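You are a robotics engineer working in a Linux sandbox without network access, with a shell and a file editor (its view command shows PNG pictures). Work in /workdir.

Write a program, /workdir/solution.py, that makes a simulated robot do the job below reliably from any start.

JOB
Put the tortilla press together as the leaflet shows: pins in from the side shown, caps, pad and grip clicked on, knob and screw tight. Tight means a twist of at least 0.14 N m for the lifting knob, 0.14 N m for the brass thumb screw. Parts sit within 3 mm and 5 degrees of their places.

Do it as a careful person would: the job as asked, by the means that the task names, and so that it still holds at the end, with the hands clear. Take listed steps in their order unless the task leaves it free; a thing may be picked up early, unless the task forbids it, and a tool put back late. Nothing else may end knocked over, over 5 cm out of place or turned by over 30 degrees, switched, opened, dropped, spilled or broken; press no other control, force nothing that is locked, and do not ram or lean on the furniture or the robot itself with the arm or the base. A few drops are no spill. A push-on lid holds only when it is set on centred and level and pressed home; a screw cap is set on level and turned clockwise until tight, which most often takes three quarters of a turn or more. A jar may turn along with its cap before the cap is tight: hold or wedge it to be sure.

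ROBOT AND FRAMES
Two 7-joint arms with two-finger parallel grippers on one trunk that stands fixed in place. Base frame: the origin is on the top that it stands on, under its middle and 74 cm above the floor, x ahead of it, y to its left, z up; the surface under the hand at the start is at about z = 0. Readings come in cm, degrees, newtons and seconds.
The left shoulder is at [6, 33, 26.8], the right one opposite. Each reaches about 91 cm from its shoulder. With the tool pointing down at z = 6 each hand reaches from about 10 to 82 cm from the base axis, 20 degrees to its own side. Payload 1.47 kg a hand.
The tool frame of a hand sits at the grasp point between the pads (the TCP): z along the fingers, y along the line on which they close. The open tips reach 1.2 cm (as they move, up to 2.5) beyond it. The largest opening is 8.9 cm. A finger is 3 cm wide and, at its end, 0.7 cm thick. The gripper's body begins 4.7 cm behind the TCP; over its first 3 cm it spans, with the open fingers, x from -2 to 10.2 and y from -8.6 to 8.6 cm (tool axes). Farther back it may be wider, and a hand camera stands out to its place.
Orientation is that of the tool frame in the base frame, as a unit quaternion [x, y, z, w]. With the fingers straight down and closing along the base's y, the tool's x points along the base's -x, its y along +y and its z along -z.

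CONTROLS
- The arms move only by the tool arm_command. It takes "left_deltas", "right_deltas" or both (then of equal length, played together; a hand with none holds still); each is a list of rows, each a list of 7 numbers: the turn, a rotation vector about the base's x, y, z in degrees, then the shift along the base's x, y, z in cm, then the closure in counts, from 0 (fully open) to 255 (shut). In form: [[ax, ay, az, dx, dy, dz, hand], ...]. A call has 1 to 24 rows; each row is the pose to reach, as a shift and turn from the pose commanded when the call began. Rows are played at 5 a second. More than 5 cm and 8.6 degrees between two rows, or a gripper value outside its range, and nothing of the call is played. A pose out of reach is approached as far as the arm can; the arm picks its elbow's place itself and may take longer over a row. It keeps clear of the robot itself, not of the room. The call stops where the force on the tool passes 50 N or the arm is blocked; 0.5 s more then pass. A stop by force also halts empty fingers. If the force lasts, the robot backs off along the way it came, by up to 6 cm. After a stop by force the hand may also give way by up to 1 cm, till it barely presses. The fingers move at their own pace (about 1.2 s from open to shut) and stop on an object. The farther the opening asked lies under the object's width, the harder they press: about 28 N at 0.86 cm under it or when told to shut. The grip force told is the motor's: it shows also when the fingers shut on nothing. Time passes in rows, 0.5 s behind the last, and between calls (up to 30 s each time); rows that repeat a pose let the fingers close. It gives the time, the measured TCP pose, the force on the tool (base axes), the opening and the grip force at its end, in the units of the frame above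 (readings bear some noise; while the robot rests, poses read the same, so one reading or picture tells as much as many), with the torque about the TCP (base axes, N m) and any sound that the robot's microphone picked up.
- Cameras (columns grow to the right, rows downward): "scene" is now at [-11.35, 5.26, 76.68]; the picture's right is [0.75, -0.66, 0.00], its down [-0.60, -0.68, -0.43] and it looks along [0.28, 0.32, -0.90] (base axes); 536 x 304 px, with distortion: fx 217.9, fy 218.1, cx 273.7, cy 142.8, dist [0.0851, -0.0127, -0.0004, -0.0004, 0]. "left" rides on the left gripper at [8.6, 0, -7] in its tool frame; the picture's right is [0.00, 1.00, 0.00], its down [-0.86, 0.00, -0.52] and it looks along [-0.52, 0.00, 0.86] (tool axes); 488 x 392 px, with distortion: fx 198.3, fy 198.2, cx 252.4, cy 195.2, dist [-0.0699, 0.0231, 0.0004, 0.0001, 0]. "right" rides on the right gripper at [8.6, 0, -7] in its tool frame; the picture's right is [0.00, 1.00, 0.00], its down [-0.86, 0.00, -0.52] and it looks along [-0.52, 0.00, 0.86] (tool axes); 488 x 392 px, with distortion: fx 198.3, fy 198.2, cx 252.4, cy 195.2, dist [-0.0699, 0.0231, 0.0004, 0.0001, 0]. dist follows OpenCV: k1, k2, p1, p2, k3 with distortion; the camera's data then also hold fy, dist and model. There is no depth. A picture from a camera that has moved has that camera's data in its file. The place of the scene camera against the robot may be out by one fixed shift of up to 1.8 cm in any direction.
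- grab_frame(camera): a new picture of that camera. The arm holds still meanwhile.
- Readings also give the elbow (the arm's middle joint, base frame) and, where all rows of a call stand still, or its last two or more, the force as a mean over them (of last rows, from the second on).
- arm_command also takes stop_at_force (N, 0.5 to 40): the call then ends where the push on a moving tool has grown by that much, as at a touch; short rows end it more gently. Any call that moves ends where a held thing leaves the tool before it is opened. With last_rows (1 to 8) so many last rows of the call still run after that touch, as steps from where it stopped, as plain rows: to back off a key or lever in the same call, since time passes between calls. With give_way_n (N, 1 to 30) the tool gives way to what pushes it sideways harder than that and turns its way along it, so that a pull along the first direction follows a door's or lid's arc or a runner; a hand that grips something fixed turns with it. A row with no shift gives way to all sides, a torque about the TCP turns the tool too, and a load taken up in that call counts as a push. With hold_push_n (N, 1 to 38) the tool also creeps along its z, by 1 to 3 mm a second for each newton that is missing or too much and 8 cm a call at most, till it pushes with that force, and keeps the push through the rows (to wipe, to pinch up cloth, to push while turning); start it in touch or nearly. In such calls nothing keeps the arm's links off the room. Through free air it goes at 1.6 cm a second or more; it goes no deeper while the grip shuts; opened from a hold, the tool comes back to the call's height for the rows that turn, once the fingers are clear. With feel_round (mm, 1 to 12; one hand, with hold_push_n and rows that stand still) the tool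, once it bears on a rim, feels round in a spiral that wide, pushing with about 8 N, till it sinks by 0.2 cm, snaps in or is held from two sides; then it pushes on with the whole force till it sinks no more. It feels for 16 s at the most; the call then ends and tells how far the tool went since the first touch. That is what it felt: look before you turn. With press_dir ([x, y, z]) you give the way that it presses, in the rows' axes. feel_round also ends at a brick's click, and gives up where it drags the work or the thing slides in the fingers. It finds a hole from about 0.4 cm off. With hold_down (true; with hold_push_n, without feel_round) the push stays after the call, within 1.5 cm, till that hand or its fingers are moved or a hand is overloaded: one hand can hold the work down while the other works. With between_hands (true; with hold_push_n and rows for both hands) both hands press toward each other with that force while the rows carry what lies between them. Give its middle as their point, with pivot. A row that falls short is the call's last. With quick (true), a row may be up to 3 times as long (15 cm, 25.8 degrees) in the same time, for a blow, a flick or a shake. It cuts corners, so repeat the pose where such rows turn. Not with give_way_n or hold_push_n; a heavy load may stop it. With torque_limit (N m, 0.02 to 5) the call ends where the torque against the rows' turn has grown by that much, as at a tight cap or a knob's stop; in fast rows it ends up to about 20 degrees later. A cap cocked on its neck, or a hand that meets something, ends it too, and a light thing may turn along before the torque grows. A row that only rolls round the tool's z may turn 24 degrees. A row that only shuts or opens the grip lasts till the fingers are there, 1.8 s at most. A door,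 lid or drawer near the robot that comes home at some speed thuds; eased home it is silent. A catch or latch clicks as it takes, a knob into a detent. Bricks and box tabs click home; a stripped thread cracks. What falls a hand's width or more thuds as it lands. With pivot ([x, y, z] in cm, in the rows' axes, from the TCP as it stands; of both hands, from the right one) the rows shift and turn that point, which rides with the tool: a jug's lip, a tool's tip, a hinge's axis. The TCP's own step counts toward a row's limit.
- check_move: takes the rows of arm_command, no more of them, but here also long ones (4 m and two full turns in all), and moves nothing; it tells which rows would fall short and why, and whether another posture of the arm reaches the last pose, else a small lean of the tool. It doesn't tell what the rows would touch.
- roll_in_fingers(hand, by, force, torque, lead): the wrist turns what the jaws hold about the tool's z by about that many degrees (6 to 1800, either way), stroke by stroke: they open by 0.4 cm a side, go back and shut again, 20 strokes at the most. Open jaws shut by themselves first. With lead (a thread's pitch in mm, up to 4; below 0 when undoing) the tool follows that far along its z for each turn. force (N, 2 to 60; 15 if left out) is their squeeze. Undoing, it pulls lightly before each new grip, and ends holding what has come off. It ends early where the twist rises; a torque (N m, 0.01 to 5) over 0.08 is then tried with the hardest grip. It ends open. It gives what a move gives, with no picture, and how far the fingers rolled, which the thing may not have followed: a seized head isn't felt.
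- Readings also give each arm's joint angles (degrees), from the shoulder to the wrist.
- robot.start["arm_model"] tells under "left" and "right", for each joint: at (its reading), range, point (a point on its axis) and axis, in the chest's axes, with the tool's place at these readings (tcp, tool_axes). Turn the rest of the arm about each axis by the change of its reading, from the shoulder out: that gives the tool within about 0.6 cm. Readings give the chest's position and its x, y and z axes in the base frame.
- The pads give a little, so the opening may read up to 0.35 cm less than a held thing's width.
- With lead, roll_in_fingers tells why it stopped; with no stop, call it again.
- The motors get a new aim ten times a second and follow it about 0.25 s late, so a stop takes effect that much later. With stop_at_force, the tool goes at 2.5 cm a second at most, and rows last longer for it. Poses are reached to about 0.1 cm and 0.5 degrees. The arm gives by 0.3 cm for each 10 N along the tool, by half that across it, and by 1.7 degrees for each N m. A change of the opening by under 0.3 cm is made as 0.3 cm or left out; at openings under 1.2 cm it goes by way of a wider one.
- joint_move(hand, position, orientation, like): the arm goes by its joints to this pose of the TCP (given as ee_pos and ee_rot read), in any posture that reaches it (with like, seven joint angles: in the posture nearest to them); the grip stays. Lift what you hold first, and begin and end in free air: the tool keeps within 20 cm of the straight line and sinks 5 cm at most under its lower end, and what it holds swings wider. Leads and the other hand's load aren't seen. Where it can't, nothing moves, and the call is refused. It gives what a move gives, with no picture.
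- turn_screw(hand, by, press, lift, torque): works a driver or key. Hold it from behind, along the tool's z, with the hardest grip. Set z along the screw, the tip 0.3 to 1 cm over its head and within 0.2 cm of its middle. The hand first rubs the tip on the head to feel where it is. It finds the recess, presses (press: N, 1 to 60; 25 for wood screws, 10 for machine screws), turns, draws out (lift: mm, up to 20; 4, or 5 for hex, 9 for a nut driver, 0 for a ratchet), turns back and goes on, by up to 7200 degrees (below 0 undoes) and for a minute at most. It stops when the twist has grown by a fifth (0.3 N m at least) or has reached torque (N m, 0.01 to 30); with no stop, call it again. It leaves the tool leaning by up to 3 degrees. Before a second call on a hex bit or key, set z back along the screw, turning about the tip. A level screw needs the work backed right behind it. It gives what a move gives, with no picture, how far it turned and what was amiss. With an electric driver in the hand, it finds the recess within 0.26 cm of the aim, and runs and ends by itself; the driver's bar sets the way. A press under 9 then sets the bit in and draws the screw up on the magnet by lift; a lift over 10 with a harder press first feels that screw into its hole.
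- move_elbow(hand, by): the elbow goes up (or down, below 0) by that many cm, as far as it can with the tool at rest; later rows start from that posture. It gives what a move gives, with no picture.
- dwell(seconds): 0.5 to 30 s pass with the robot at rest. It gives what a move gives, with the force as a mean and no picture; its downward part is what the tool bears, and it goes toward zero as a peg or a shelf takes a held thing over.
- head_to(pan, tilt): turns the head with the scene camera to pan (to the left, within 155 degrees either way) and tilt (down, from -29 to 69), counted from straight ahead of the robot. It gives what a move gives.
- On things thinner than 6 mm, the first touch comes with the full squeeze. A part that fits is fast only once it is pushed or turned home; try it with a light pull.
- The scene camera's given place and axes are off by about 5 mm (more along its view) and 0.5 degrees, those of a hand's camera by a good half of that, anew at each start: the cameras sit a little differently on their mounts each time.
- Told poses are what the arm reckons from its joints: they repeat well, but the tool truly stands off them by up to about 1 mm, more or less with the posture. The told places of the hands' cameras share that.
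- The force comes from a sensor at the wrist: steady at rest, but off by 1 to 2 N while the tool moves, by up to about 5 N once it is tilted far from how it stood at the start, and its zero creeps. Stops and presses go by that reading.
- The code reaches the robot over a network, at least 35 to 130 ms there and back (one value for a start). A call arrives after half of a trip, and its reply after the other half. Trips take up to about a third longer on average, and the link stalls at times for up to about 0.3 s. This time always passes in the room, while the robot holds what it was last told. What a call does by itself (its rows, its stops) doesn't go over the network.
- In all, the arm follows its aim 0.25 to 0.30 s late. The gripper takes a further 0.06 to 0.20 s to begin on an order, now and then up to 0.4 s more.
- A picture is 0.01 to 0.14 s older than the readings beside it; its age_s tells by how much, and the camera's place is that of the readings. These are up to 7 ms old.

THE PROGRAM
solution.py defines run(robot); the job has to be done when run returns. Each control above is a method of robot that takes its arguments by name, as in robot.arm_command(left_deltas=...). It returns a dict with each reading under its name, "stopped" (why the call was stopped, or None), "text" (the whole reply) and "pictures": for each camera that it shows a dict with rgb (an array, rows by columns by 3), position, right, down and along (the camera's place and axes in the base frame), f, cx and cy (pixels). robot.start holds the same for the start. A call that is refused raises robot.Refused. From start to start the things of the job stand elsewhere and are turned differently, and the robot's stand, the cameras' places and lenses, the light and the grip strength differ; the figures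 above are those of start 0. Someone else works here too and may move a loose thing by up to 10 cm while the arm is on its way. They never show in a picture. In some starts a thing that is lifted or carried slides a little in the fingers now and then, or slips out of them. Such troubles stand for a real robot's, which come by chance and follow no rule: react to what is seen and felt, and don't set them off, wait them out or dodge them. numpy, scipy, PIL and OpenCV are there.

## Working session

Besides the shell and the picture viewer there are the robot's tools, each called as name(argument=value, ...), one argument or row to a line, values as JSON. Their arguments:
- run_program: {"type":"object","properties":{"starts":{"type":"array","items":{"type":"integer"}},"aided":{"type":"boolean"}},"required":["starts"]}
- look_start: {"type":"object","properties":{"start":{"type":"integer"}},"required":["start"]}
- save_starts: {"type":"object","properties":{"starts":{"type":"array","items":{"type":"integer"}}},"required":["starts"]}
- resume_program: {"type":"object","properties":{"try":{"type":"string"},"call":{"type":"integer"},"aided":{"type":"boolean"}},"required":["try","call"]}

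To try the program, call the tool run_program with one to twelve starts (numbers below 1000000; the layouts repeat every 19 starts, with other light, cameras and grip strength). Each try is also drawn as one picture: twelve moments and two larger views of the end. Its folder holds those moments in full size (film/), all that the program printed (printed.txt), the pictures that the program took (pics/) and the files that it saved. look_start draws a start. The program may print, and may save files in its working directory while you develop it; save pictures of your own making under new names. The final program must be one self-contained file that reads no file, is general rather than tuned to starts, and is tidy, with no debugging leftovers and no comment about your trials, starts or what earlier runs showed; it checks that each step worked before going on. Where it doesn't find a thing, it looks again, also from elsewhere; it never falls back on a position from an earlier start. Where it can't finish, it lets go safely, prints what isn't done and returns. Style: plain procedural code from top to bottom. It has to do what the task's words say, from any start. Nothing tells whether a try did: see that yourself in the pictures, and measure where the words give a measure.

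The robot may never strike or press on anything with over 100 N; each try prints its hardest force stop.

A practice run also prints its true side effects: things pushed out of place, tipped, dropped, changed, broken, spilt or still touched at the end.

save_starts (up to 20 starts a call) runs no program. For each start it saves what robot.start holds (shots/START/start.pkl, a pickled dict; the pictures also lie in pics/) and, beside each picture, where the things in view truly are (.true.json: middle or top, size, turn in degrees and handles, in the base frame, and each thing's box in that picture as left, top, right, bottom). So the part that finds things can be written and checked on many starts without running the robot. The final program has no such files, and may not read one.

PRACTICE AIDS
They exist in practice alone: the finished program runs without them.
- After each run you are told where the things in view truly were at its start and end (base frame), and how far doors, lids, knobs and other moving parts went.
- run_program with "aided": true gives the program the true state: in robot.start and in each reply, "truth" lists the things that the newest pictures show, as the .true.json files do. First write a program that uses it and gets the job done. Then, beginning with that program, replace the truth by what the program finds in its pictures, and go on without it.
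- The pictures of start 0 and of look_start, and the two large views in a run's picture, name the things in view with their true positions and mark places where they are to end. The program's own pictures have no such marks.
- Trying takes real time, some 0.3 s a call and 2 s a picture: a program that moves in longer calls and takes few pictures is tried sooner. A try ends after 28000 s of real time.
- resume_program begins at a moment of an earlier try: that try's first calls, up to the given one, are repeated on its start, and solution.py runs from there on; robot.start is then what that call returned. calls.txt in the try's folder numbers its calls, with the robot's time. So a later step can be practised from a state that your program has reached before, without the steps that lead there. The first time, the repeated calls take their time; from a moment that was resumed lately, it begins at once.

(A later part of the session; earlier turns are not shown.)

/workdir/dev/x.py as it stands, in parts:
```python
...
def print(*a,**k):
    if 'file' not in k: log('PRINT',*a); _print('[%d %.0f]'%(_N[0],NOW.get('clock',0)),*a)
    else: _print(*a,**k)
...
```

run_program(
  starts=[140,141,142,143,144,145,146,147,148,149,150,151],
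)

```text
start 140: the program ran to its end; ended at 1100 s after 483 calls; force stops 0; side effects: none; picture: runs/065_start140/film.png
truly, at the start (base frame, cm): press base middle [35.7, 35.3, 2.4], turned 87.0 degrees; press liner middle [30.6, 64.1, 1.3], turned -176.0 degrees; top plate middle [11.0, 57.2, 1.6], turned -92.0 degrees; press lever middle [32.7, 21.5, 3.3], turned -90.0 degrees; hinge pin middle [22.6, 12.2, 2.1], turned -180.0 degrees; hinge pin middle [27.6, 12.2, 2.1], turned -180.0 degrees; pin cap middle [22.6, 5.1, 1.6], turned 180.0 degrees; pin cap middle [27.6, 5.1, 1.6], turned 180.0 degrees; lever pad middle [54.0, 7.8, 0.7], turned 16.0 degrees; lifting knob middle [7.6, 12.0, 1.5], turned 177.0 degrees; brass thumb screw middle [17.0, 22.4, 1.3], turned -125.0 degrees; lever grip middle [39.7, 14.8, 1.9], turned -90.0 degrees; sausage slice middle [35.5, -2.7, 1.5], turned -90.0 degrees; sausage slice middle [42.0, -2.7, 1.5], turned -82.0 degrees; parts board middle [34.0, 14.0, 2.6], turned -90.0 degrees; sausage slice middle [29.0, -2.7, 1.5], turned -98.0 degrees
truly, at the end (base frame, cm): press base middle [36.5, 39.9, 2.4], turned 79.0 degrees; press liner middle [36.7, 41.2, 3.4], turned 79.0 degrees; top plate middle [35.1, 40.1, 4.0], turned 79.0 degrees; press lever middle [36.9, 39.8, 4.9], turned 80.0 degrees; hinge pin middle [45.8, 37.7, 3.5], turned -10.0 degrees; hinge pin middle [27.0, 41.3, 3.5], turned -10.0 degrees; pin cap middle [46.6, 41.8, 3.6], turned -10.0 degrees; lever pad middle [36.5, 39.9, 5.4], turned 55.0 degrees; lifting knob middle [37.7, 34.5, 5.2], turned -116.0 degrees; brass thumb screw middle [39.7, 44.3, 4.8], turned -14.0 degrees; lever grip middle [29.7, 41.1,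 6.8], turned 80.0 degrees; skewer leaflet middle [63.4, -27.0, 13.3], turned -90.0 degrees; skewer stand middle [37.5, -27.0, 1.5], turned -90.0 degrees; narrow tasting plate middle [39.0, -46.2, 0.4], turned -90.0 degrees; steel pick middle [22.3, -31.0, 5.8], turned -90.0 degrees; steel pick middle [22.3, -27.0, 5.8], turned -90.0 degrees
The press is put together.

start 141: the program ran to its end; ended at 1065 s after 478 calls; force stops 0; side effects: none; picture: runs/065_start141/film.png
truly, at the start (base frame, cm): press base middle [22.6, 17.1, 2.4], turned -108.0 degrees; press liner middle [44.6, 38.5, 1.2], turned -92.0 degrees; top plate middle [23.6, 40.9, 1.6], turned -66.0 degrees; press lever middle [32.7, 1.5, 3.3], turned -90.0 degrees; hinge pin middle [22.6, -7.8, 2.1], turned -180.0 degrees; hinge pin middle [27.6, -7.8, 2.1], turned -180.0 degrees; pin cap middle [27.6, -14.9, 1.6], turned 180.0 degrees; lever pad middle [41.2, 10.2, 0.7], turned -128.0 degrees; lifting knob middle [11.1, -0.4, 1.5], turned -50.0 degrees; brass thumb screw middle [17.3, -19.0, 1.3], turned 159.0 degrees; lever grip middle [39.7, -5.2, 1.9], turned -90.0 degrees; press leaflet middle [63.2, 20.2, 13.3], turned -90.0 degrees; parts board middle [34.0, -6.0, 2.6], turned -90.0 degrees; sausage slice middle [42.0, -22.7, 1.5], turned -82.0 degrees; sausage slice middle [35.5, -22.7, 1.5], turned -90.0 degrees; cheese cube middle [42.0, -28.7, 1.7], turned -82.0 degrees
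truly, at the end (base frame, cm): press base middle [31.5, 21.1, 2.4], turned -103.0 degrees; press liner middle [31.2, 19.6, 3.4], turned -103.0 degrees; top plate middle [32.9, 20.8, 4.0], turned -103.0 degrees; press lever middle [31.1, 21.2, 4.9], turned -103.0 degrees; hinge pin middle [22.2, 23.7, 3.5], turned 167.0 degrees; hinge pin middle [40.9, 19.4, 3.6], turned 168.0 degrees; pin cap middle [21.3, 19.5, 3.6], turned 167.0 degrees; pin cap middle [40.0, 15.3, 3.6], turned 169.0 degrees; lever pad middle [31.4, 21.2, 5.4], turned -138.0 degrees; lifting knob middle [30.4, 26.6, 5.2], turned -96.0 degrees; brass thumb screw middle [28.1, 16.8, 4.8], turned -121.0 degrees; lever grip middle [38.2, 19.6, 6.8], turned -103.0 degrees; skewer leaflet middle [63.4, -47.0, 13.3], turned -90.0 degrees; cheese cube middle [42.0, -28.7, 1.7], turned -82.0 degrees; cheese cube middle [35.5, -28.7, 1.7], turned -90.0 degrees; sausage slice middle [42.0, -22.7, 1.5], turned -82.0 degrees
The press is put together.

start 142: the program ran to its end; ended at 1001 s after 440 calls; force stops 0; side effects: none; picture: runs/065_start142/film.png
truly, at the start (base frame, cm): press base middle [33.0, 10.8, 2.4], turned -94.0 degrees; press liner middle [41.4, 30.1, 1.2], turned -88.0 degrees; top plate middle [21.9, 32.3, 1.6], turned 8.0 degrees; press lever middle [32.7, -8.5, 3.3], turned -90.0 degrees; hinge pin middle [22.6, -17.8, 2.1], turned -180.0 degrees; hinge pin middle [27.6, -17.8, 2.1], turned -180.0 degrees; pin cap middle [22.6, -24.9, 1.6], turned 180.0 degrees; pin cap middle [27.6, -24.9, 1.6], turned 180.0 degrees; lever pad middle [40.1, -25.9, 1.5], turned -162.0 degrees; lifting knob middle [7.7, 6.2, 1.5], turned -138.0 degrees; brass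 thumb screw middle [37.5, -3.0, 1.3], turned 48.0 degrees; lever grip middle [39.7, -15.1, 1.9], turned -90.0 degrees; sausage slice middle [42.0, -32.7, 1.5], turned -82.0 degrees; sausage slice middle [35.5, -32.7, 1.5], turned -90.0 degrees; parts board middle [34.0, -16.0, 2.6], turned -90.0 degrees; sausage slice middle [29.0, -32.7, 1.5], turned -98.0 degrees
truly, at the end (base frame, cm): press base middle [33.0, 10.7, 2.4], turned -94.0 degrees; press liner middle [32.9, 9.2, 3.4], turned -95.0 degrees; top plate middle [34.4, 10.6, 4.0], turned -94.0 degrees; press lever middle [32.5, 10.7, 4.9], turned -94.0 degrees; hinge pin middle [23.4, 11.8, 3.5], turned 177.0 degrees; hinge pin middle [42.6, 10.5, 3.5], turned 176.0 degrees; pin cap middle [23.1, 7.5, 3.6], turned -14.0 degrees; pin cap middle [42.3, 6.2, 3.5], turned 176.0 degrees; lever pad middle [32.9, 10.7, 5.4], turned -172.0 degrees; lifting knob middle [31.1, 15.9, 5.2], turned -94.0 degrees; brass thumb screw middle [30.4, 5.9, 4.8], turned 74.0 degrees; lever grip middle [39.8, 10.2, 6.8], turned -94.0 degrees; cheese cube middle [42.0, -38.7, 1.7], turned -82.0 degrees; sausage slice middle [42.0, -32.7, 1.5], turned -82.0 degrees; cheese cube middle [35.5, -38.7, 1.7], turned -90.0 degrees; sausage slice middle [35.5, -32.7, 1.5], turned -90.0 degrees
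The press is put together.

start 143: the program ran to its end; ended at 1178 s after 526 calls; force stops 0; side effects: none; picture: runs/065_start143/film.png
truly, at the start (base frame, cm): press base middle [26.1, 24.6, 2.4], turned -92.0 degrees; press liner middle [43.1, 49.0, 1.2], turned -89.0 degrees; top plate middle [19.9, 48.9, 1.6], turned -162.0 degrees; press lever middle [32.7, 11.5, 3.3], turned -90.0 degrees; hinge pin middle [22.6, 2.2, 2.1], turned -180.0 degrees; hinge pin middle [27.6, 2.2, 2.1], turned -180.0 degrees; pin cap middle [22.6, -4.9, 1.6], turned 180.0 degrees; pin cap middle [27.6, -4.9, 1.6], turned 180.0 degrees; lever pad middle [17.9, 5.3, 0.7], turned -3.0 degrees; lifting knob middle [43.6, 24.9, 1.5], turned -126.0 degrees; brass thumb screw middle [51.4, -3.1, 1.3], turned 124.0 degrees; lever grip middle [39.7, 4.8, 1.9], turned -90.0 degrees; rubber pad middle [25.7, 54.1, 0.1], turned -63.0 degrees; parts board middle [34.0, 4.0, 2.6], turned -90.0 degrees; sausage slice middle [35.5, -12.7, 1.5], turned -90.0 degrees; sausage slice middle [42.0, -12.7, 1.5], turned -82.0 degrees
truly, at the end (base frame, cm): press base middle [33.1, 35.7, 2.4], turned -74.0 degrees; press liner middle [33.6, 34.1, 3.4], turned -73.0 degrees; top plate middle [34.5, 36.1, 4.0], turned -75.0 degrees; press lever middle [32.7, 35.6, 4.9], turned -75.0 degrees; hinge pin middle [23.8, 33.5, 3.5], turned -164.0 degrees; pin cap middle [24.9, 29.4, 3.5], turned -164.0 degrees; lever pad middle [33.0, 35.8, 5.4], turned 17.0 degrees; lifting knob middle [29.6, 40.0, 5.2], turned -75.0 degrees; brass thumb screw middle [32.2, 30.4, 4.8], turned -175.0 degrees; lever grip middle [39.8, 37.5, 6.8], turned -75.0 degrees; skewer leaflet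 middle [63.4, -37.0, 13.3], turned -90.0 degrees; skewer stand middle [37.5, -37.0, 1.5], turned -90.0 degrees; cheese cube middle [42.0, -18.7, 1.7], turned -82.0 degrees; steel pick middle [22.3, -37.0, 5.8], turned -90.0 degrees; steel pick middle [22.3, -33.0, 5.8], turned -90.0 degrees; steel pick middle [22.3, -41.0, 5.8], turned -90.0 degrees
liner: the liner can't be fitted as it is held
liner: the liner can't be fitted as it is held
liner: the liner can't be fitted as it is held
The press is put together.

start 144: the program ran to its end; ended at 1191 s after 508 calls; force stops 0; side effects: none; picture: runs/065_start144/film.png
truly, at the start (base frame, cm): press base middle [25.5, 18.3, 2.4], turned -102.0 degrees; press liner middle [41.3, 41.6, 1.2], turned -66.0 degrees; top plate middle [20.8, 39.9, 1.6], turned 2.0 degrees; press lever middle [35.0, 2.5, 3.3], turned -85.0 degrees; hinge pin middle [25.7, -7.8, 2.1], turned -175.0 degrees; hinge pin middle [30.7, -7.3, 2.1], turned -175.0 degrees; pin cap middle [26.5, -14.8, 1.6], turned -175.0 degrees; pin cap middle [31.4, -14.3, 1.6], turned -175.0 degrees; lever pad middle [50.1, -3.9, 1.5], turned -179.0 degrees; lifting knob middle [20.2, -24.9, 1.5], turned 137.0 degrees; brass thumb screw middle [43.1, -17.4, 1.2], turned 11.0 degrees; lever grip middle [42.6, -3.5, 1.9], turned -85.0 degrees; sausage slice middle [42.0, -22.7, 1.5], turned -82.0 degrees; sausage slice middle [35.5, -22.7, 1.5], turned -90.0 degrees; cheese cube middle [42.0, -28.7, 1.7], turned -82.0 degrees; cheese cube middle [35.5, -28.7, 1.7], turned -90.0 degrees
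truly, at the end (base frame, cm): press base middle [32.0, 17.7, 2.4], turned -102.0 degrees; press liner middle [31.7, 16.2, 3.4], turned -102.0 degrees; top plate middle [33.4, 17.5, 4.0], turned -102.0 degrees; press lever middle [31.6, 17.8, 4.9], turned -102.0 degrees; hinge pin middle [22.7, 20.1, 3.5], turned 168.0 degrees; hinge pin middle [41.5, 16.1, 3.5], turned 169.0 degrees; pin cap middle [21.8, 15.9, 3.5], turned 168.0 degrees; pin cap middle [40.5, 12.0, 3.6], turned 171.0 degrees; lever pad middle [31.9, 17.8, 5.4], turned 70.0 degrees; lifting knob middle [30.9, 23.2, 5.2], turned 37.0 degrees; brass thumb screw middle [28.7, 13.4, 4.8], turned -59.0 degrees; lever grip middle [38.7, 16.3, 6.8], turned -102.0 degrees; skewer leaflet middle [63.4, -47.0, 13.3], turned -90.0 degrees; cheese cube middle [42.0, -28.7, 1.7], turned -82.0 degrees; cheese cube middle [35.5, -28.7, 1.7], turned -90.0 degrees; sausage slice middle [42.0, -22.7, 1.5], turned -82.0 degrees
screw: the screw has slipped out of the fingers
The press is put together.

start 145: the program ran to its end; ended at 1035 s after 444 calls; force stops 0; side effects: none; picture: runs/065_start145/film.png
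truly, at the start (base frame, cm): press base middle [17.2, 59.1, 2.4], turned 169.0 degrees; press liner middle [40.8, 76.3, 1.2], turned -84.0 degrees; top plate middle [18.7, 86.7, 1.6], turned 110.0 degrees; press lever middle [32.7, 41.5, 3.3], turned -90.0 degrees; hinge pin middle [22.5, 32.2, 2.1], turned -180.0 degrees; hinge pin middle [27.5, 32.2, 2.1], turned -180.0 degrees; pin cap middle [22.6, 25.1, 1.6], turned 180.0 degrees; pin cap middle [27.6, 25.1, 1.6], turned 180.0 degrees; lever pad middle [11.9, 42.7, 0.7], turned -22.0 degrees; lifting knob middle [39.5, 53.5, 1.5], turned 119.0 degrees; brass thumb screw middle [21.9, 18.7, 1.3], turned 163.0 degrees; lever grip middle [39.7, 34.9, 1.9], turned -90.0 degrees; rubber pad middle [23.7, 81.3, 0.1], turned -87.0 degrees; cheese cube middle [42.0, 11.3, 1.7], turned -82.0 degrees; cheese cube middle [35.5, 11.3, 1.7], turned -90.0 degrees; steel pick middle [22.3, -3.0, 5.8], turned -90.0 degrees
truly, at the end (base frame, cm): press base middle [18.0, 62.7, 2.4], turned 169.0 degrees; press liner middle [16.5, 63.0, 3.4], turned 169.0 degrees; top plate middle [17.8, 61.3, 4.0], turned 169.0 degrees; press lever middle [18.1, 63.2, 4.9], turned 169.0 degrees; hinge pin middle [20.3, 72.1, 3.5], turned -102.0 degrees; pin cap middle [16.1, 73.0, 3.6], turned 80.0 degrees; lever pad middle [18.1, 62.8, 5.4], turned -22.0 degrees; lifting knob middle [23.4, 64.0, 5.2], turned 148.0 degrees; brass thumb screw middle [13.6, 65.9, 4.8], turned 63.0 degrees; rubber pad middle [23.7, 81.3, 0.1], turned -87.0 degrees; narrow tasting plate middle [39.0, -26.2, 0.4], turned -90.0 degrees; skewer leaflet middle [63.4, -7.0, 13.3], turned -90.0 degrees
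The press is put together.

start 146: the program ran to its end; ended at 1143 s after 516 calls; force stops 0; side effects: none; picture: runs/065_start146/film.png
truly, at the start (base frame, cm): press base middle [32.2, 28.7, 2.4], turned -79.0 degrees; press liner middle [41.6, 52.1, 1.2], turned -107.0 degrees; top plate middle [15.6, 51.5, 1.6], turned 91.0 degrees; press lever middle [33.5, 12.3, 3.3], turned -91.0 degrees; hinge pin middle [23.2, 3.0, 2.1], turned 179.0 degrees; hinge pin middle [28.2, 3.0, 2.1], turned 179.0 degrees; pin cap middle [23.2, -4.0, 1.6], turned 179.0 degrees; pin cap middle [28.2, -4.1, 1.6], turned 179.0 degrees; lever pad middle [6.4, -10.7, 0.7], turned -144.0 degrees; lifting knob middle [13.2, 0.0, 1.5], turned -79.0 degrees; brass thumb screw middle [50.5, 7.2, 1.3], turned -146.0 degrees; lever grip middle [40.4, 5.5, 1.9], turned -91.0 degrees; parts board middle [34.6, 4.8, 2.6], turned -91.0 degrees; sausage slice middle [42.0, -12.7, 1.5], turned -82.0 degrees; sausage slice middle [35.5, -12.7, 1.5], turned -90.0 degrees; sausage slice middle [29.0, -12.7, 1.5], turned -98.0 degrees
truly, at the end (base frame, cm): press base middle [35.4, 29.6, 2.4], turned -80.0 degrees; press liner middle [35.7, 28.1, 3.4], turned -81.0 degrees; top plate middle [36.9, 29.9, 4.0], turned -81.0 degrees; press lever middle [35.0, 29.5, 4.9], turned -80.0 degrees; hinge pin middle [25.9, 28.4, 3.5], turned -170.0 degrees; pin cap middle [26.6, 24.2, 3.5], turned -170.0 degrees; lever pad middle [35.4, 29.6, 5.4], turned -72.0 degrees; lifting knob middle [32.4, 34.2, 5.2], turned -14.0 degrees; brass thumb screw middle [34.0, 24.3, 4.8], turned 33.0 degrees; lever grip middle [42.2, 30.7, 6.8], turned -80.0 degrees; skewer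 leaflet middle [63.4, -37.0, 13.3], turned -90.0 degrees; skewer stand middle [37.5, -37.0, 1.5], turned -90.0 degrees; cheese cube middle [42.0, -18.7, 1.7], turned -82.0 degrees; steel pick middle [22.3, -37.0, 5.8], turned -90.0 degrees; steel pick middle [22.3, -33.0, 5.8], turned -90.0 degrees; steel pick middle [22.3, -41.0, 5.8], turned -90.0 degrees
pad: the pad is not where it was
The press is put together.

start 147: the program ran to its end; ended at 1032 s after 434 calls; force stops 0; side effects: none; picture: runs/065_start147/film.png
truly, at the start (base frame, cm): press base middle [20.2, 59.0, 2.4], turned -74.0 degrees; press liner middle [42.6, 83.2, 1.2], turned -99.0 degrees; top plate middle [15.2, 83.5, 1.6], turned 125.0 degrees; press lever middle [33.7, 41.9, 3.3], turned -86.0 degrees; hinge pin middle [29.2, 32.2, 2.1], turned -176.0 degrees; pin cap middle [24.8, 24.9, 1.6], turned -176.0 degrees; pin cap middle [29.8, 25.2, 1.6], turned -176.0 degrees; lever pad middle [9.1, 18.4, 0.7], turned -137.0 degrees; lifting knob middle [40.4, 66.7, 1.5], turned 74.0 degrees; lever grip middle [41.1, 35.7, 1.9], turned -86.0 degrees; press leaflet middle [62.8, 57.6, 13.3], turned -91.0 degrees; skewer leaflet middle [63.4, -7.0, 13.3], turned -90.0 degrees; parts board middle [35.5, 34.5, 2.6], turned -86.0 degrees; cheese cube middle [42.0, 11.3, 1.7], turned -82.0 degrees; skewer stand middle [37.5, -7.0, 1.5], turned -90.0 degrees; cheese cube middle [35.5, 11.3, 1.7], turned -90.0 degrees
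truly, at the end (base frame, cm): press base middle [20.0, 59.0, 2.4], turned -74.0 degrees; press liner middle [20.4, 57.5, 3.4], turned -74.0 degrees; top plate middle [21.4, 59.4, 4.0], turned -75.0 degrees; press lever middle [19.6, 58.9, 4.9], turned -74.0 degrees; hinge pin middle [10.6, 56.8, 3.5], turned -165.0 degrees; hinge pin middle [29.1, 62.0, 3.5], turned -165.0 degrees; pin cap middle [11.7, 52.7, 3.5], turned -165.0 degrees; lever pad middle [19.9, 59.0, 5.4], turned 3.0 degrees; lifting knob middle [16.5, 63.3, 5.2], turned 177.0 degrees; brass thumb screw middle [19.1, 53.6, 4.8], turned -103.0 degrees; lever grip middle [26.6, 60.9, 6.8], turned -74.0 degrees; rubber pad middle [19.8, 78.9, 0.1], turned -104.0 degrees; narrow tasting plate middle [39.0, -26.2, 0.4], turned -90.0 degrees; skewer leaflet middle [63.4, -7.0, 13.3], turned -90.0 degrees; ranch pot middle [21.5, -24.0, 2.0], turned -90.0 degrees
The press is put together.

start 148: the program ran to its end; ended at 1027 s after 453 calls; force stops 1, the hardest at 50 N; side effects: none; picture: runs/065_start148/film.png
truly, at the start (base frame, cm): press base middle [29.9, 38.1, 2.4], turned -90.0 degrees; press liner middle [42.4, 63.9, 1.2], turned 92.0 degrees; top plate middle [12.9, 56.8, 1.6], turned -88.0 degrees; press lever middle [26.7, 21.3, 3.3], turned -90.0 degrees; hinge pin middle [16.6, 11.9, 2.1], turned -180.0 degrees; hinge pin middle [21.6, 11.9, 2.1], turned -180.0 degrees; pin cap middle [16.6, 4.9, 1.6], turned 180.0 degrees; pin cap middle [21.6, 4.9, 1.6], turned 180.0 degrees; lever pad middle [47.6, 19.4, 0.7], turned 162.0 degrees; lifting knob middle [48.8, 12.7, 1.5], turned -91.0 degrees; brass thumb screw middle [50.6, 1.1, 1.3], turned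 -56.0 degrees; lever grip middle [33.7, 14.6, 1.9], turned -90.0 degrees; press leaflet middle [62.3, 41.8, 13.3], turned -89.0 degrees; sausage slice middle [35.5, -2.7, 1.5], turned -90.0 degrees; sausage slice middle [42.0, -2.7, 1.5], turned -82.0 degrees; sausage slice middle [29.0, -2.7, 1.5], turned -98.0 degrees
truly, at the end (base frame, cm): press base middle [34.0, 38.1, 2.4], turned -90.0 degrees; press liner middle [34.0, 36.7, 3.4], turned -90.0 degrees; top plate middle [35.5, 38.2, 4.0], turned -91.0 degrees; press lever middle [33.6, 38.2, 4.9], turned -90.0 degrees; hinge pin middle [24.4, 38.6, 3.5], turned 180.0 degrees; pin cap middle [24.4, 34.4, 3.5], turned 180.0 degrees; pin cap middle [43.6, 34.3, 3.5], turned 180.0 degrees; lever pad middle [34.1, 38.2, 5.4], turned -168.0 degrees; lifting knob middle [31.9, 43.2, 5.2], turned -15.0 degrees; brass thumb screw middle [31.8, 33.2, 4.8], turned -26.0 degrees; lever grip middle [40.9, 38.2, 6.8], turned -90.0 degrees; skewer leaflet middle [63.4, -27.0, 13.3], turned -90.0 degrees; skewer stand middle [37.5, -27.0, 1.5], turned -90.0 degrees; narrow tasting plate middle [39.0, -46.2, 0.4], turned -90.0 degrees; steel pick middle [22.3, -31.0, 5.8], turned -90.0 degrees; steel pick middle [22.3, -27.0, 5.8], turned -90.0 degrees
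The press is put together.

start 149: the program ran to its end; ended at 1085 s after 481 calls; force stops 0; side effects: none; picture: runs/065_start149/film.png
truly, at the start (base frame, cm): press base middle [30.6, 27.9, 2.4], turned -79.0 degrees; press liner middle [31.3, 50.7, 1.3], turned 178.0 degrees; top plate middle [9.0, 49.6, 1.6], turned -101.0 degrees; press lever middle [32.3, 12.4, 3.3], turned -89.0 degrees; hinge pin middle [22.3, 2.9, 2.1], turned -179.0 degrees; hinge pin middle [27.3, 3.0, 2.1], turned -179.0 degrees; pin cap middle [22.5, -4.2, 1.6], turned -179.0 degrees; lever pad middle [38.5, -2.3, 1.5], turned 97.0 degrees; lifting knob middle [11.4, 16.2, 1.5], turned 60.0 degrees; brass thumb screw middle [43.5, -4.8, 2.1], turned -160.0 degrees; lever grip middle [39.4, 5.9, 1.9], turned -89.0 degrees; parts board middle [33.7, 4.9, 2.6], turned -89.0 degrees; sausage slice middle [42.0, -12.7, 1.5], turned -82.0 degrees; sausage slice middle [35.5, -12.7, 1.5], turned -90.0 degrees; press leaflet middle [60.9, 30.8, 13.3], turned -89.0 degrees; cheese cube middle [42.0, -18.7, 1.7], turned -82.0 degrees
truly, at the end (base frame, cm): press base middle [33.2, 28.5, 2.4], turned -94.0 degrees; press liner middle [33.1, 27.1, 3.4], turned -94.0 degrees; top plate middle [34.6, 28.4, 4.0], turned -94.0 degrees; press lever middle [32.8, 28.5, 4.9], turned -94.0 degrees; hinge pin middle [23.6, 29.6, 3.5], turned 176.0 degrees; pin cap middle [23.4, 25.3, 3.5], turned 177.0 degrees; lever pad middle [33.1, 28.6, 5.4], turned 117.0 degrees; lifting knob middle [31.3, 33.7, 5.2], turned 153.0 degrees; brass thumb screw middle [30.5, 23.7, 4.8], turned 146.0 degrees; lever grip middle [40.1, 28.0, 6.8], turned -94.0 degrees; skewer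 leaflet middle [63.4, -37.0, 13.3], turned -90.0 degrees; skewer stand middle [37.5, -37.0, 1.5], turned -90.0 degrees; cheese cube middle [42.0, -18.7, 1.7], turned -82.0 degrees; steel pick middle [22.3, -33.0, 5.8], turned -90.0 degrees; steel pick middle [22.3, -37.0, 5.8], turned -90.0 degrees; steel pick middle [22.3, -41.0, 5.8], turned -90.0 degrees
liner: the liner is not where it was
The press is put together.

start 150: the program ran to its end; ended at 1111 s after 503 calls; force stops 0; side effects: none; picture: runs/065_start150/film.png
truly, at the start (base frame, cm): press base middle [24.0, 48.0, 2.4], turned -104.0 degrees; press liner middle [42.7, 70.6, 1.2], turned -97.0 degrees; top plate middle [21.4, 73.4, 1.6], turned 12.0 degrees; press lever middle [34.7, 31.9, 3.3], turned -94.0 degrees; hinge pin middle [24.0, 23.3, 2.1], turned 176.0 degrees; hinge pin middle [29.0, 23.0, 2.1], turned 176.0 degrees; pin cap middle [23.6, 16.2, 1.6], turned 176.0 degrees; pin cap middle [28.6, 15.9, 1.6], turned 176.0 degrees; lever pad middle [14.8, 29.5, 0.7], turned -68.0 degrees; lifting knob middle [7.2, 17.1, 1.5], turned 71.0 degrees; brass thumb screw middle [50.5, 20.7, 0.9], turned 67.0 degrees; lever grip middle [41.2, 24.8, 1.9], turned -94.0 degrees; cheese cube middle [42.0, 1.3, 1.7], turned -82.0 degrees; sausage slice middle [42.0, 7.3, 1.5], turned -82.0 degrees; cheese cube middle [35.5, 1.3, 1.7], turned -90.0 degrees; sausage slice middle [35.5, 7.3, 1.5], turned -90.0 degrees
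truly, at the end (base frame, cm): press base middle [30.0, 51.5, 2.4], turned -99.0 degrees; press liner middle [29.7, 50.0, 3.4], turned -99.0 degrees; top plate middle [31.3, 51.3, 4.0], turned -100.0 degrees; press lever middle [29.5, 51.5, 4.9], turned -100.0 degrees; hinge pin middle [20.5, 53.4, 3.5], turned 171.0 degrees; hinge pin middle [39.5, 50.3, 3.5], turned 171.0 degrees; pin cap middle [19.8, 49.2, 3.5], turned 171.0 degrees; pin cap middle [38.8, 46.1, 3.6], turned 171.0 degrees; lever pad middle [29.9, 51.5, 5.4], turned -48.0 degrees; lifting knob middle [28.5, 56.8, 5.2], turned -104.0 degrees; brass thumb screw middle [26.9, 46.9, 4.8], turned -146.0 degrees; lever grip middle [36.7, 50.3, 6.8], turned -100.0 degrees; narrow tasting plate middle [39.0, -36.2, 0.4], turned -90.0 degrees; skewer leaflet middle [63.4, -17.0, 13.3], turned -90.0 degrees; rubber pad middle [22.4, 68.4, 0.1], turned -93.0 degrees; skewer stand middle [37.5, -17.0, 1.5], turned -90.0 degrees
The press is put together.

start 151: the program ran to its end; ended at 1099 s after 478 calls; force stops 1, the hardest at 50 N; side effects: none; picture: runs/065_start151/film.png
truly, at the start (base frame, cm): press base middle [33.9, 28.8, 2.4], turned -78.0 degrees; press liner middle [40.9, 53.5, 1.2], turned -90.0 degrees; top plate middle [20.0, 51.2, 1.6], turned -88.0 degrees; press lever middle [35.0, 11.0, 3.3], turned -88.0 degrees; hinge pin middle [25.2, 1.2, 2.1], turned -178.0 degrees; hinge pin middle [30.2, 1.4, 2.1], turned -178.0 degrees; pin cap middle [25.6, -5.8, 1.6], turned -178.0 degrees; pin cap middle [30.6, -5.6, 1.6], turned -178.0 degrees; lever pad middle [4.5, 6.5, 0.7], turned 77.0 degrees; lifting knob middle [44.7, -3.9, 2.3], turned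 128.0 degrees; brass thumb screw middle [17.8, 9.9, 1.3], turned -14.0 degrees; lever grip middle [42.2, 4.6, 1.9], turned -88.0 degrees; parts board middle [36.6, 3.5, 2.6], turned -88.0 degrees; sausage slice middle [42.0, -12.7, 1.5], turned -82.0 degrees; sausage slice middle [35.5, -12.7, 1.5], turned -90.0 degrees; cheese cube middle [42.0, -18.7, 1.7], turned -82.0 degrees
truly, at the end (base frame, cm): press base middle [35.4, 29.5, 2.4], turned -78.0 degrees; press liner middle [35.8, 28.0, 3.4], turned -78.0 degrees; top plate middle [36.8, 29.8, 4.0], turned -78.0 degrees; press lever middle [35.0, 29.3, 4.9], turned -78.0 degrees; hinge pin middle [25.9, 27.9, 3.5], turned -168.0 degrees; hinge pin middle [44.7, 31.9, 3.5], turned -168.0 degrees; pin cap middle [26.8, 23.7, 3.6], turned -168.0 degrees; pin cap middle [45.6, 27.8, 3.5], turned -168.0 degrees; lever pad middle [35.3, 29.5, 5.4], turned -36.0 degrees; lifting knob middle [32.2, 33.9, 5.2], turned 130.0 degrees; brass thumb screw middle [34.2, 24.1, 4.8], turned 45.0 degrees; lever grip middle [42.1, 30.9, 6.8], turned -78.0 degrees; skewer leaflet middle [63.4, -37.0, 13.3], turned -90.0 degrees; skewer stand middle [37.5, -37.0, 1.5], turned -90.0 degrees; cheese cube middle [42.0, -18.7, 1.7], turned -82.0 degrees; steel pick middle [22.3, -37.0, 5.8], turned -90.0 degrees
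The press is put together.
```

```bash
cd /workdir; ls runs/065_start148 runs/065_start148/film | head -30; head -3 runs/065_start148/calls.txt | cut -c1-200; grep -n -i "stop" runs/065_start148/calls.txt | grep -i -v "changed by as much\|stop_at_force" | head -5 | cut -c1-250; cat dev/t_end.py | head -30
```

```text
runs/065_start148:
calls.txt
film
film.png
pics
printed.txt
solution.py

runs/065_start148/film:
00_0s.png
01_25s.png
02_73s.png
03_116s.png
04_148s.png
05_186s.png
06_235s.png
07_292s.png
08_360s.png
09_711s.png
10_877s.png
11_1027s.png
1 1.0 s arm_command
2 2.6 s joint_move
3 6.4 s arm_command
"""End state of logged runs in the press's axes, from the last truth of each part."""
import pickle,glob,sys,numpy as np
np.set_printoptions(precision=2,suppress=True,linewidth=200)
NOM={'press liner':(1.5,0),'top plate':(0,1.5),'lever pad':(0,0),'lifting knob':(-5,-2.2),'brass thumb screw':(5,-2.2),'press lever':(0,-0.4),'lever grip':(0,6.8)}
for r in sorted(sum([glob.glob('/workdir/runs/%s_*'%a) for a in sys.argv[1:]],[])):
    d=pickle.load(open(r+'/log.pkl','rb')); last={}; pins=[]
    for v in d['views'][-8:]:
        tr=v['state']['NOW'].get('truth') or []
        for t in tr: last[t['name']]=t
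        if sum(t['name']=='hinge pin' for t in tr)==2: pins=[t for t in tr if t['name']=='hinge pin']
    b=last['press base']; yaw=np.radians(b['yaw']); c=np.array(b['centre'][:2])
    R=np.array([[np.cos(yaw),-np.sin(yaw)],[np.sin(yaw),np.cos(yaw)]])
    s=''
    for n,p in NOM.items():
        if n in last:
            e=(np.array(last[n]['centre'][:2])-c)@R-p
            s+=' %s %5.2f %5.2f z%.1f'%(n.split()[-1][:4],*e,last[n]['centre'][2])+(' %+d'%((last[n]['yaw']-b['yaw']+180)%360-180) if n in('top plate','press lever','press liner') else '')
    print(r[-11:].replace('start',''),s,[round(float(((np.array(t['centre'][:2])-c)@R)[0]),2) for t in pins])
```

```bash
cd /workdir && md5sum solution.py old/solution_065.py && wc solution.py && ls runs | tail -15 && ls runs/065_start140 runs/065_start140/film; grep -nE "truth|open\(|pickle|start ?[0-9]|trial|debug" solution.py | head
```

```text
d8d5b927922a6be24cd86623625ef741  solution.py
d8d5b927922a6be24cd86623625ef741  old/solution_065.py
  2147  14764 110291 solution.py
064_start21
064_start23
064_start25
065_start140
065_start141
065_start142
065_start143
065_start144
065_start145
065_start146
065_start147
065_start148
065_start149
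065_start150
065_start151
runs/065_start140:
calls.txt
film
film.png
pics
printed.txt
solution.py

runs/065_start140/film:
00_0s.png
01_28s.png
02_97s.png
03_122s.png
04_160s.png
05_202s.png
06_291s.png
07_365s.png
08_451s.png
09_650s.png
10_967s.png
11_1100s.png
1162:def seat_is_open(name):
1809:    if not seat_is_open(name):
```

```bash
cd /workdir && python3 -c "
from PIL import Image
import glob
for s in range(140,152):
    f=sorted(glob.glob(f'runs/065_start{s}/film/*.png'))[-1]
    im=Image.open(f); print(s,f,im.size, Image.open(f'runs/065_start{s}/film.png').size)
"; cat runs/065_start148/printed.txt; echo ----; cat runs/065_start151/printed.txt
```

```text
140 runs/065_start140/film/11_1100s.png (640, 400) (1280, 1000)
141 runs/065_start141/film/11_1065s.png (640, 400) (1280, 1000)
142 runs/065_start142/film/11_1001s.png (640, 400) (1280, 1000)
143 runs/065_start143/film/11_1178s.png (640, 400) (1280, 1000)
144 runs/065_start144/film/11_1191s.png (640, 400) (1280, 1000)
145 runs/065_start145/film/11_1035s.png (640, 400) (1280, 1000)
146 runs/065_start146/film/11_1143s.png (640, 400) (1280, 1000)
147 runs/065_start147/film/11_1032s.png (640, 400) (1280, 1000)
148 runs/065_start148/film/11_1027s.png (640, 400) (1280, 1000)
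149 runs/065_start149/film/11_1085s.png (640, 400) (1280, 1000)
150 runs/065_start150/film/11_1111s.png (640, 400) (1280, 1000)
151 runs/065_start151/film/11_1099s.png (640, 400) (1280, 1000)
The press is put together.
----
The press is put together.
```

View /workdir/runs/065_start140/film.png

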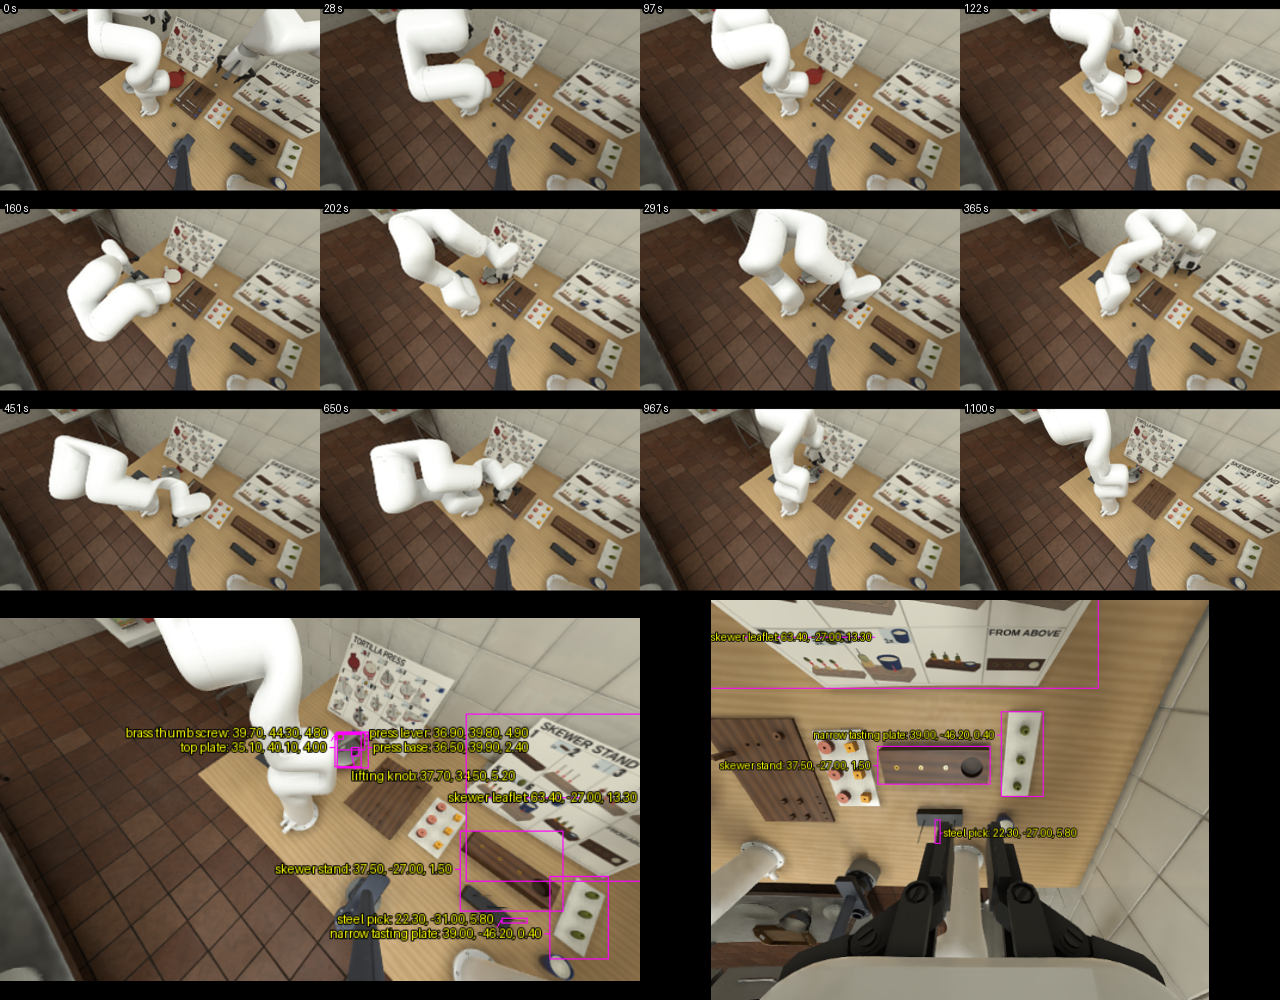

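```bash
cd /workdir && for s in 140 143 148; do ls runs/065_start$s/pics | grep png | tail -8 | tr '\n' ' '; echo; done; ls src; grep -n "^def " solution.py | tail -40; sed -n '/^def run/,$p' solution.py
```

```text
495_left.png 502_left.png 516_left.png 519_left.png 522_left.png 524_left.png 527_left.png 530_left.png 
521_left.png 530_left.png 547_left.png 552_left.png 555_left.png 559_left.png 562_left.png 572_left.png 
450_left.png 458_left.png 475_left.png 480_left.png 483_left.png 487_left.png 490_left.png 495_left.png 
a_head.py
b_shapes.py
c_parts.py
d_fit.py
e_fit.py
f_arms.py
g_find.py
h_room.py
h_search.py
i_plan.py
j_motion.py
k_watch.py
l_steps.py
m_secure.py
n_run.py
1473:def look(hand):
1489:def survey(count):
1502:def views_of(point, distance):
1516:def hinge_viewpoint(hand, T, end):
1531:def spot(name, views, near=None):
1558:def find(name):
1581:def inspect(name):
1592:def refit(name, views, freedom=IN_PLACE, pivot=None, starts=NEARBY, enough=0.72):
1606:def standing_out(name):
1611:def on_seat(name, views):
1626:def check_loose(name, views):
1645:def check_bearer(name, views):
1667:def swap_ends():
1673:def check_load(views):
1707:def let_go(hand, opening):
1716:def close_at(hand, goal, name):
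1732:def grasp(name, way):
1754:def shove(name, places, costs):
1776:def make_room(gain=1.5):
1793:def on_table(name):
1798:def free_up(name):
1807:def fetch(name):
1829:def set_down():
1846:def line_up(name):
1874:def start_thread(free):
1887:def deliver(name):
1918:def come_to(name, tools, costs, opening, touching):
1941:def holds_at_seat(name):
1948:def out_of_seat(name, views):
1956:def press_till_snap(hand, direction, step):
1966:def check_lying(name):
1992:def push_pin_home(name):
2006:def click_cap(name):
2036:def click_pad(name):
2051:def click_grip(name):
2064:def tighten(name):
2090:def work_on(name):
2111:def assemble():
2130:def clear_away():
2139:def run(robot):
def run(robot):
    NOW.update(robot.start, robot=robot, snaps=0, surveys=0, shoves=0)
    LOST.update(dict.fromkeys(("base", "board", "liner", "plate", "pad", "knob", "screw")))
    if assemble():
        DONE.difference_update(("plate", "back pin", "lever", "front pin"))
        assemble()
    clear_away()
    missing = [name for name in SEATS if name not in DONE]
    print("Not done: " + ", ".join(missing) if missing else "The press is put together.")
```

```bash
cd /workdir && python3 -c "
from PIL import Image, ImageDraw
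import glob
W,H=488,392
M=Image.new('RGB',(W*4,H*3))
for i,s in enumerate(range(140,152)):
    f=sorted(glob.glob(f'runs/065_start{s}/pics/*_left.png'))[-1]
    im=Image.open(f).convert('RGB'); ImageDraw.Draw(im).text((5,5),str(s),fill=(255,255,0))
    M.paste(im,((i%4)*W,(i//4)*H))
M.save('dev/end065.png')
"; sed -n '/^def check_lying/,$p' solution.py
```

```text
def check_lying(name):
    """Makes sure that the liner, the plate or the lever lies in its place, and centres it within its hinge's play."""
    hinged = {"plate": "back cap", "lever": "front cap"}.get(name) in DONE
    handles = ("knob", "screw") if hinged and name == "plate" else (name,)
    if len(handles) > 1:
        tools = np.array([SEATS[name][1] @ pointing_down(SEATS[handle][1][:3, 3] + Z * 3.7, yaw, lean) for handle in handles
                          for lean in (0, -15, 15) for yaw in (90, -90)])
        costs = np.zeros(len(tools))
    else:
        tools, costs = holds_at_seat(name)
    hand, index, views = come_to(name, tools, costs, max(OPENING[handle] for handle in handles), handles)
    if not on_seat(name, views):
        FAILED.append((hand, tool(hand)))
        if not hinged:
            forget(name)
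        raise Trouble("the %s is not seen on its seat" % name)
    off = inverse(seat_of(name)) @ WORLD[name]
    amiss = max(np.hypot(*off[:2, 3]), off[2, 3], np.linalg.norm(rotation_between(np.eye(4), off)) / 10)
    if hinged and abs(at(off, (0, 12 * (name == "lever"), 0))[0]) > 0.12:
        close_at(hand, WORLD["base"] @ tools[index], handles[index * len(handles) // len(tools)])
        let_go(hand, gap(hand) + 1.2)
    elif not hinged and amiss > (0.3 if name == "liner" else 0.45):
        del BEARER[name]
        raise Trouble("the %s lies askew" % name)


def push_pin_home(name):
    """Pushes a pin in if it stands out, or if its cap sits on it without having clicked."""
    tools, costs = holds_at_seat(name)
    hand, index, views = come_to(name, tools, costs, OPENING["pin"], (name,))
    out, cap = out_of_seat(name, views), name.replace("pin", "cap")
    if out > 0.17 or BEARER.get(cap) == SEATS[cap][0] and cap not in DONE:
        home = WORLD["base"] @ tools[index]
        close_at(hand, shifted(home, seat_of(name)[:3, 2] * out), name)
        left = push(hand, shifted(home, seat_of(name)[:3, 2] * -0.3), 6, 0.2)
        let_go(hand, WIDTH["pin"] + 1.2)
        if left > 0.7:
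            raise Trouble("the %s does not go home" % name)


def click_cap(name):
    """One finger holds the pin by pressing on its head, while the other squeezes the cap on.

    The fingers shut only as the press eases; the arm gives way sideways, so that their force goes into the cap."""
    pin, tip = name.replace("cap", "pin"), frame((-3.2, SEATS[name][1][1, 3], 4.4), turn(Y, 3))
    tools = np.array([tip @ pointing_down(X * OPEN_GAP / 2, yaw, lean) @ frame(-Z * tip_reach(OPEN_GAP))
                      for lean in (0, -12, 12) for yaw in (90, -90)])
    hand, index, views = come_to(name, tools, np.repeat([0, 1, 1], 2), OPEN_GAP, (name, pin))
    DONE.discard(pin)
    out = out_of_seat(name, views)
    if out_of_seat(pin, views) > 0.45:
        FAILED.append((hand, tool(hand)))
        raise Trouble("the %s has slid back" % pin)
    goal, snaps = shifted(WORLD["base"] @ tools[index], WORLD["base"][:3, 0] * max(0.0, out - 0.45)), NOW["snaps"]
    settle(hand, shifted(goal, 1.2 * Z))
    wanted = NOW[hand + "_force"] + 4 * WORLD["base"][:3, 0]
    if push(hand, goal, 6, 0.2) < 0.8:
        firm = (28, 30, 26)[NOW["troubles"] % 3]
        for force, closure in [(8, 0), (18, 0), (firm, 0)] + [(firm - less, 255) for less in range(0, 16, 3)] + [(2, 255)]:
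            squeezing = closure and NOW["snaps"] == snaps and (force == firm or gap(hand) < 8.5)
            CLOSURE[hand], aside = closure, (NOW[hand + "_force"] - wanted) * [1, 1, 0] * (0.025 if squeezing else 0)
            play(hand, [shifted(tool(hand), aside)] * 7, hold_push_n=force, press_dir=[0, 0, -1])
        set_gap(hand, gap(hand) + 0.8)
    move(hand, shifted(tool(hand), 3 * Z), 1.0)
    if NOW["snaps"] == snaps:
        FAILED.append((hand, goal))
        raise Trouble("the %s has not clicked" % name)
    DONE.add(pin)


def click_pad(name):
    """Presses the pad home with the shut fingers."""
    top = SEATS[name][1][2, 3] + CORNERS[name][:, 2].max()
    tools = np.array([pointing_down((0, 0, top + 0.5), yaw, lean) @ frame(-Z * tip_reach(0)) for lean in (0, -10, 10) for yaw in range(0, 360, 30)])
    hand, index, views = come_to(name, tools, np.repeat([0, 1, 1], 12), 0.0, (name,))
    out_of_seat(name, views)
    goal, snaps = WORLD["plate"] @ tools[index], NOW["snaps"]
    move(hand, shifted(goal, Z))
    push(hand, shifted(goal, -Z), 6, 0.2)
    clicked = NOW["snaps"] > snaps or press_till_snap(hand, -Z, 0.15)
    move(hand, shifted(goal, 3 * Z))
    if not clicked:
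        lose(name, "has not clicked")


def click_grip(name):
    """Takes the grip again and pushes it home; faster at each try, so that the press has no time to slide."""
    tools, costs = holds_at_seat(name)
    hand, index, views = come_to(name, tools, costs, OPENING[name], (name, "lever"))
    along = seat_of(name)[:3, 2]
    close_at(hand, shifted(WORLD["lever"] @ tools[index], along * out_of_seat(name, views)), name)
    start, clicked = tool(hand), press_till_snap(hand, -along, min(0.3 + 0.7 * NOW["troubles"], 2.4))
    move(hand, shifted(tool(hand), 0.25 * along + Z * (start[2, 3] - tool(hand)[2, 3])), 0.5)
    let_go(hand, OPENING[name])
    if not clicked:
        raise Trouble("the grip has not clicked")


def tighten(name):
    """Rolls the knob or the screw down its thread till the twist tells that it is tight."""
    place, run = SEATS[name][1][:3, 3], ENTRY[name][0]
    tools = np.array([pointing_down(place + Z * (3.65 + run), yaw) for yaw in range(0, 360, 15)])
    hand, index, views = come_to(name, tools, 0, WIDTH[name] + 1.3, (name,))
    out = out_of_seat(name, views)
    goal = frame(middle_of(name, WORLD[name]) * [1, 1, 0] + Z * (seat_of(name)[2, 3] + 3.65 + out), (WORLD["plate"] @ tools[index])[:3, :3])
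    close_at(hand, goal, name)
    stopped = None
    for _ in range(4):
        stopped = stopped or call("roll_in_fingers", hand=hand, by=1440, force=15, torque=0.21, lead=1.5 if name == "screw" else 1.0)
    let_go(hand, WIDTH[name] + 1.3)
    views = [look(hand)]
    check_bearer(name, views)
    if out_of_seat(name, views) > 0.3 or "twist" not in (stopped or ""):
        raise Trouble("the %s is not tight" % name)
    if name == "screw":
        DONE.discard("plate")


SECURE = {"liner": check_lying, "plate": check_lying, "lever": check_lying, "pin": push_pin_home, "cap": click_cap,
          "pad": click_pad, "grip": click_grip, "knob": tighten, "screw": tighten}


# ---------------------------------------------------------------- the job

def work_on(name):
    """Does the next thing that is needed to get a part home."""
    if LOAD and (LOAD["name"] != name or LOAD["misses"] > 2 or not LOAD["way"]["fitting"]):
        set_down()
    elif LOST:
        find(next(iter(LOST)))
    elif LOAD:
        deliver(name)
    elif NOW.get("roomy for") != name and BEARER.get(name) != SEATS[name][0]:
        NOW["roomy for"] = name
        make_room(3.0 if "plate" in BEARER else 1.5)
    elif name not in BEARER and kind_of(name) in RESTS and name not in INSPECTED:
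        inspect(name)
    elif BEARER.get(name) != SEATS[name][0]:
        fetch(name)
    else:
        SECURE[kind_of(name)](name)
        put(name, seat_of(name))
        DONE.add(name)


def assemble():
    """Works through the leaflet's steps that are not done. Tells whether all of them are done then."""
    rounds, troubles = dict.fromkeys(SEATS, 0), dict.fromkeys(SEATS, 0)
    while len(DONE) < len(SEATS):
        name = next(name for name in SEATS if name not in DONE)
        if rounds[name] > 70 or troubles[name] > 15:
            return False
        rounds[name] += 1
        NOW["troubles"] = troubles[name]
        try:
            work_on(name)
        except Trouble as trouble:
            print("%s: %s" % (name, trouble))
            troubles[name] += 1
            if LOAD:
                LOAD["misses"] += 1
    return True


def clear_away():
    """Puts down what is still held and takes the hands clear."""
    for action in (lambda: LOAD and set_down(), lambda: LOAD and let_go(LOAD["hand"], OPEN_GAP), lambda: glide(BUSY[0], PARK[BUSY[0]])):
        try:
            action()
        except Trouble as trouble:
            print(trouble)


def run(robot):
    NOW.update(robot.start, robot=robot, snaps=0, surveys=0, shoves=0)
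    LOST.update(dict.fromkeys(("base", "board", "liner", "plate", "pad", "knob", "screw")))
    if assemble():
        DONE.difference_update(("plate", "back pin", "lever", "front pin"))
        assemble()
    clear_away()
    missing = [name for name in SEATS if name not in DONE]
    print("Not done: " + ", ".join(missing) if missing else "The press is put together.")
```

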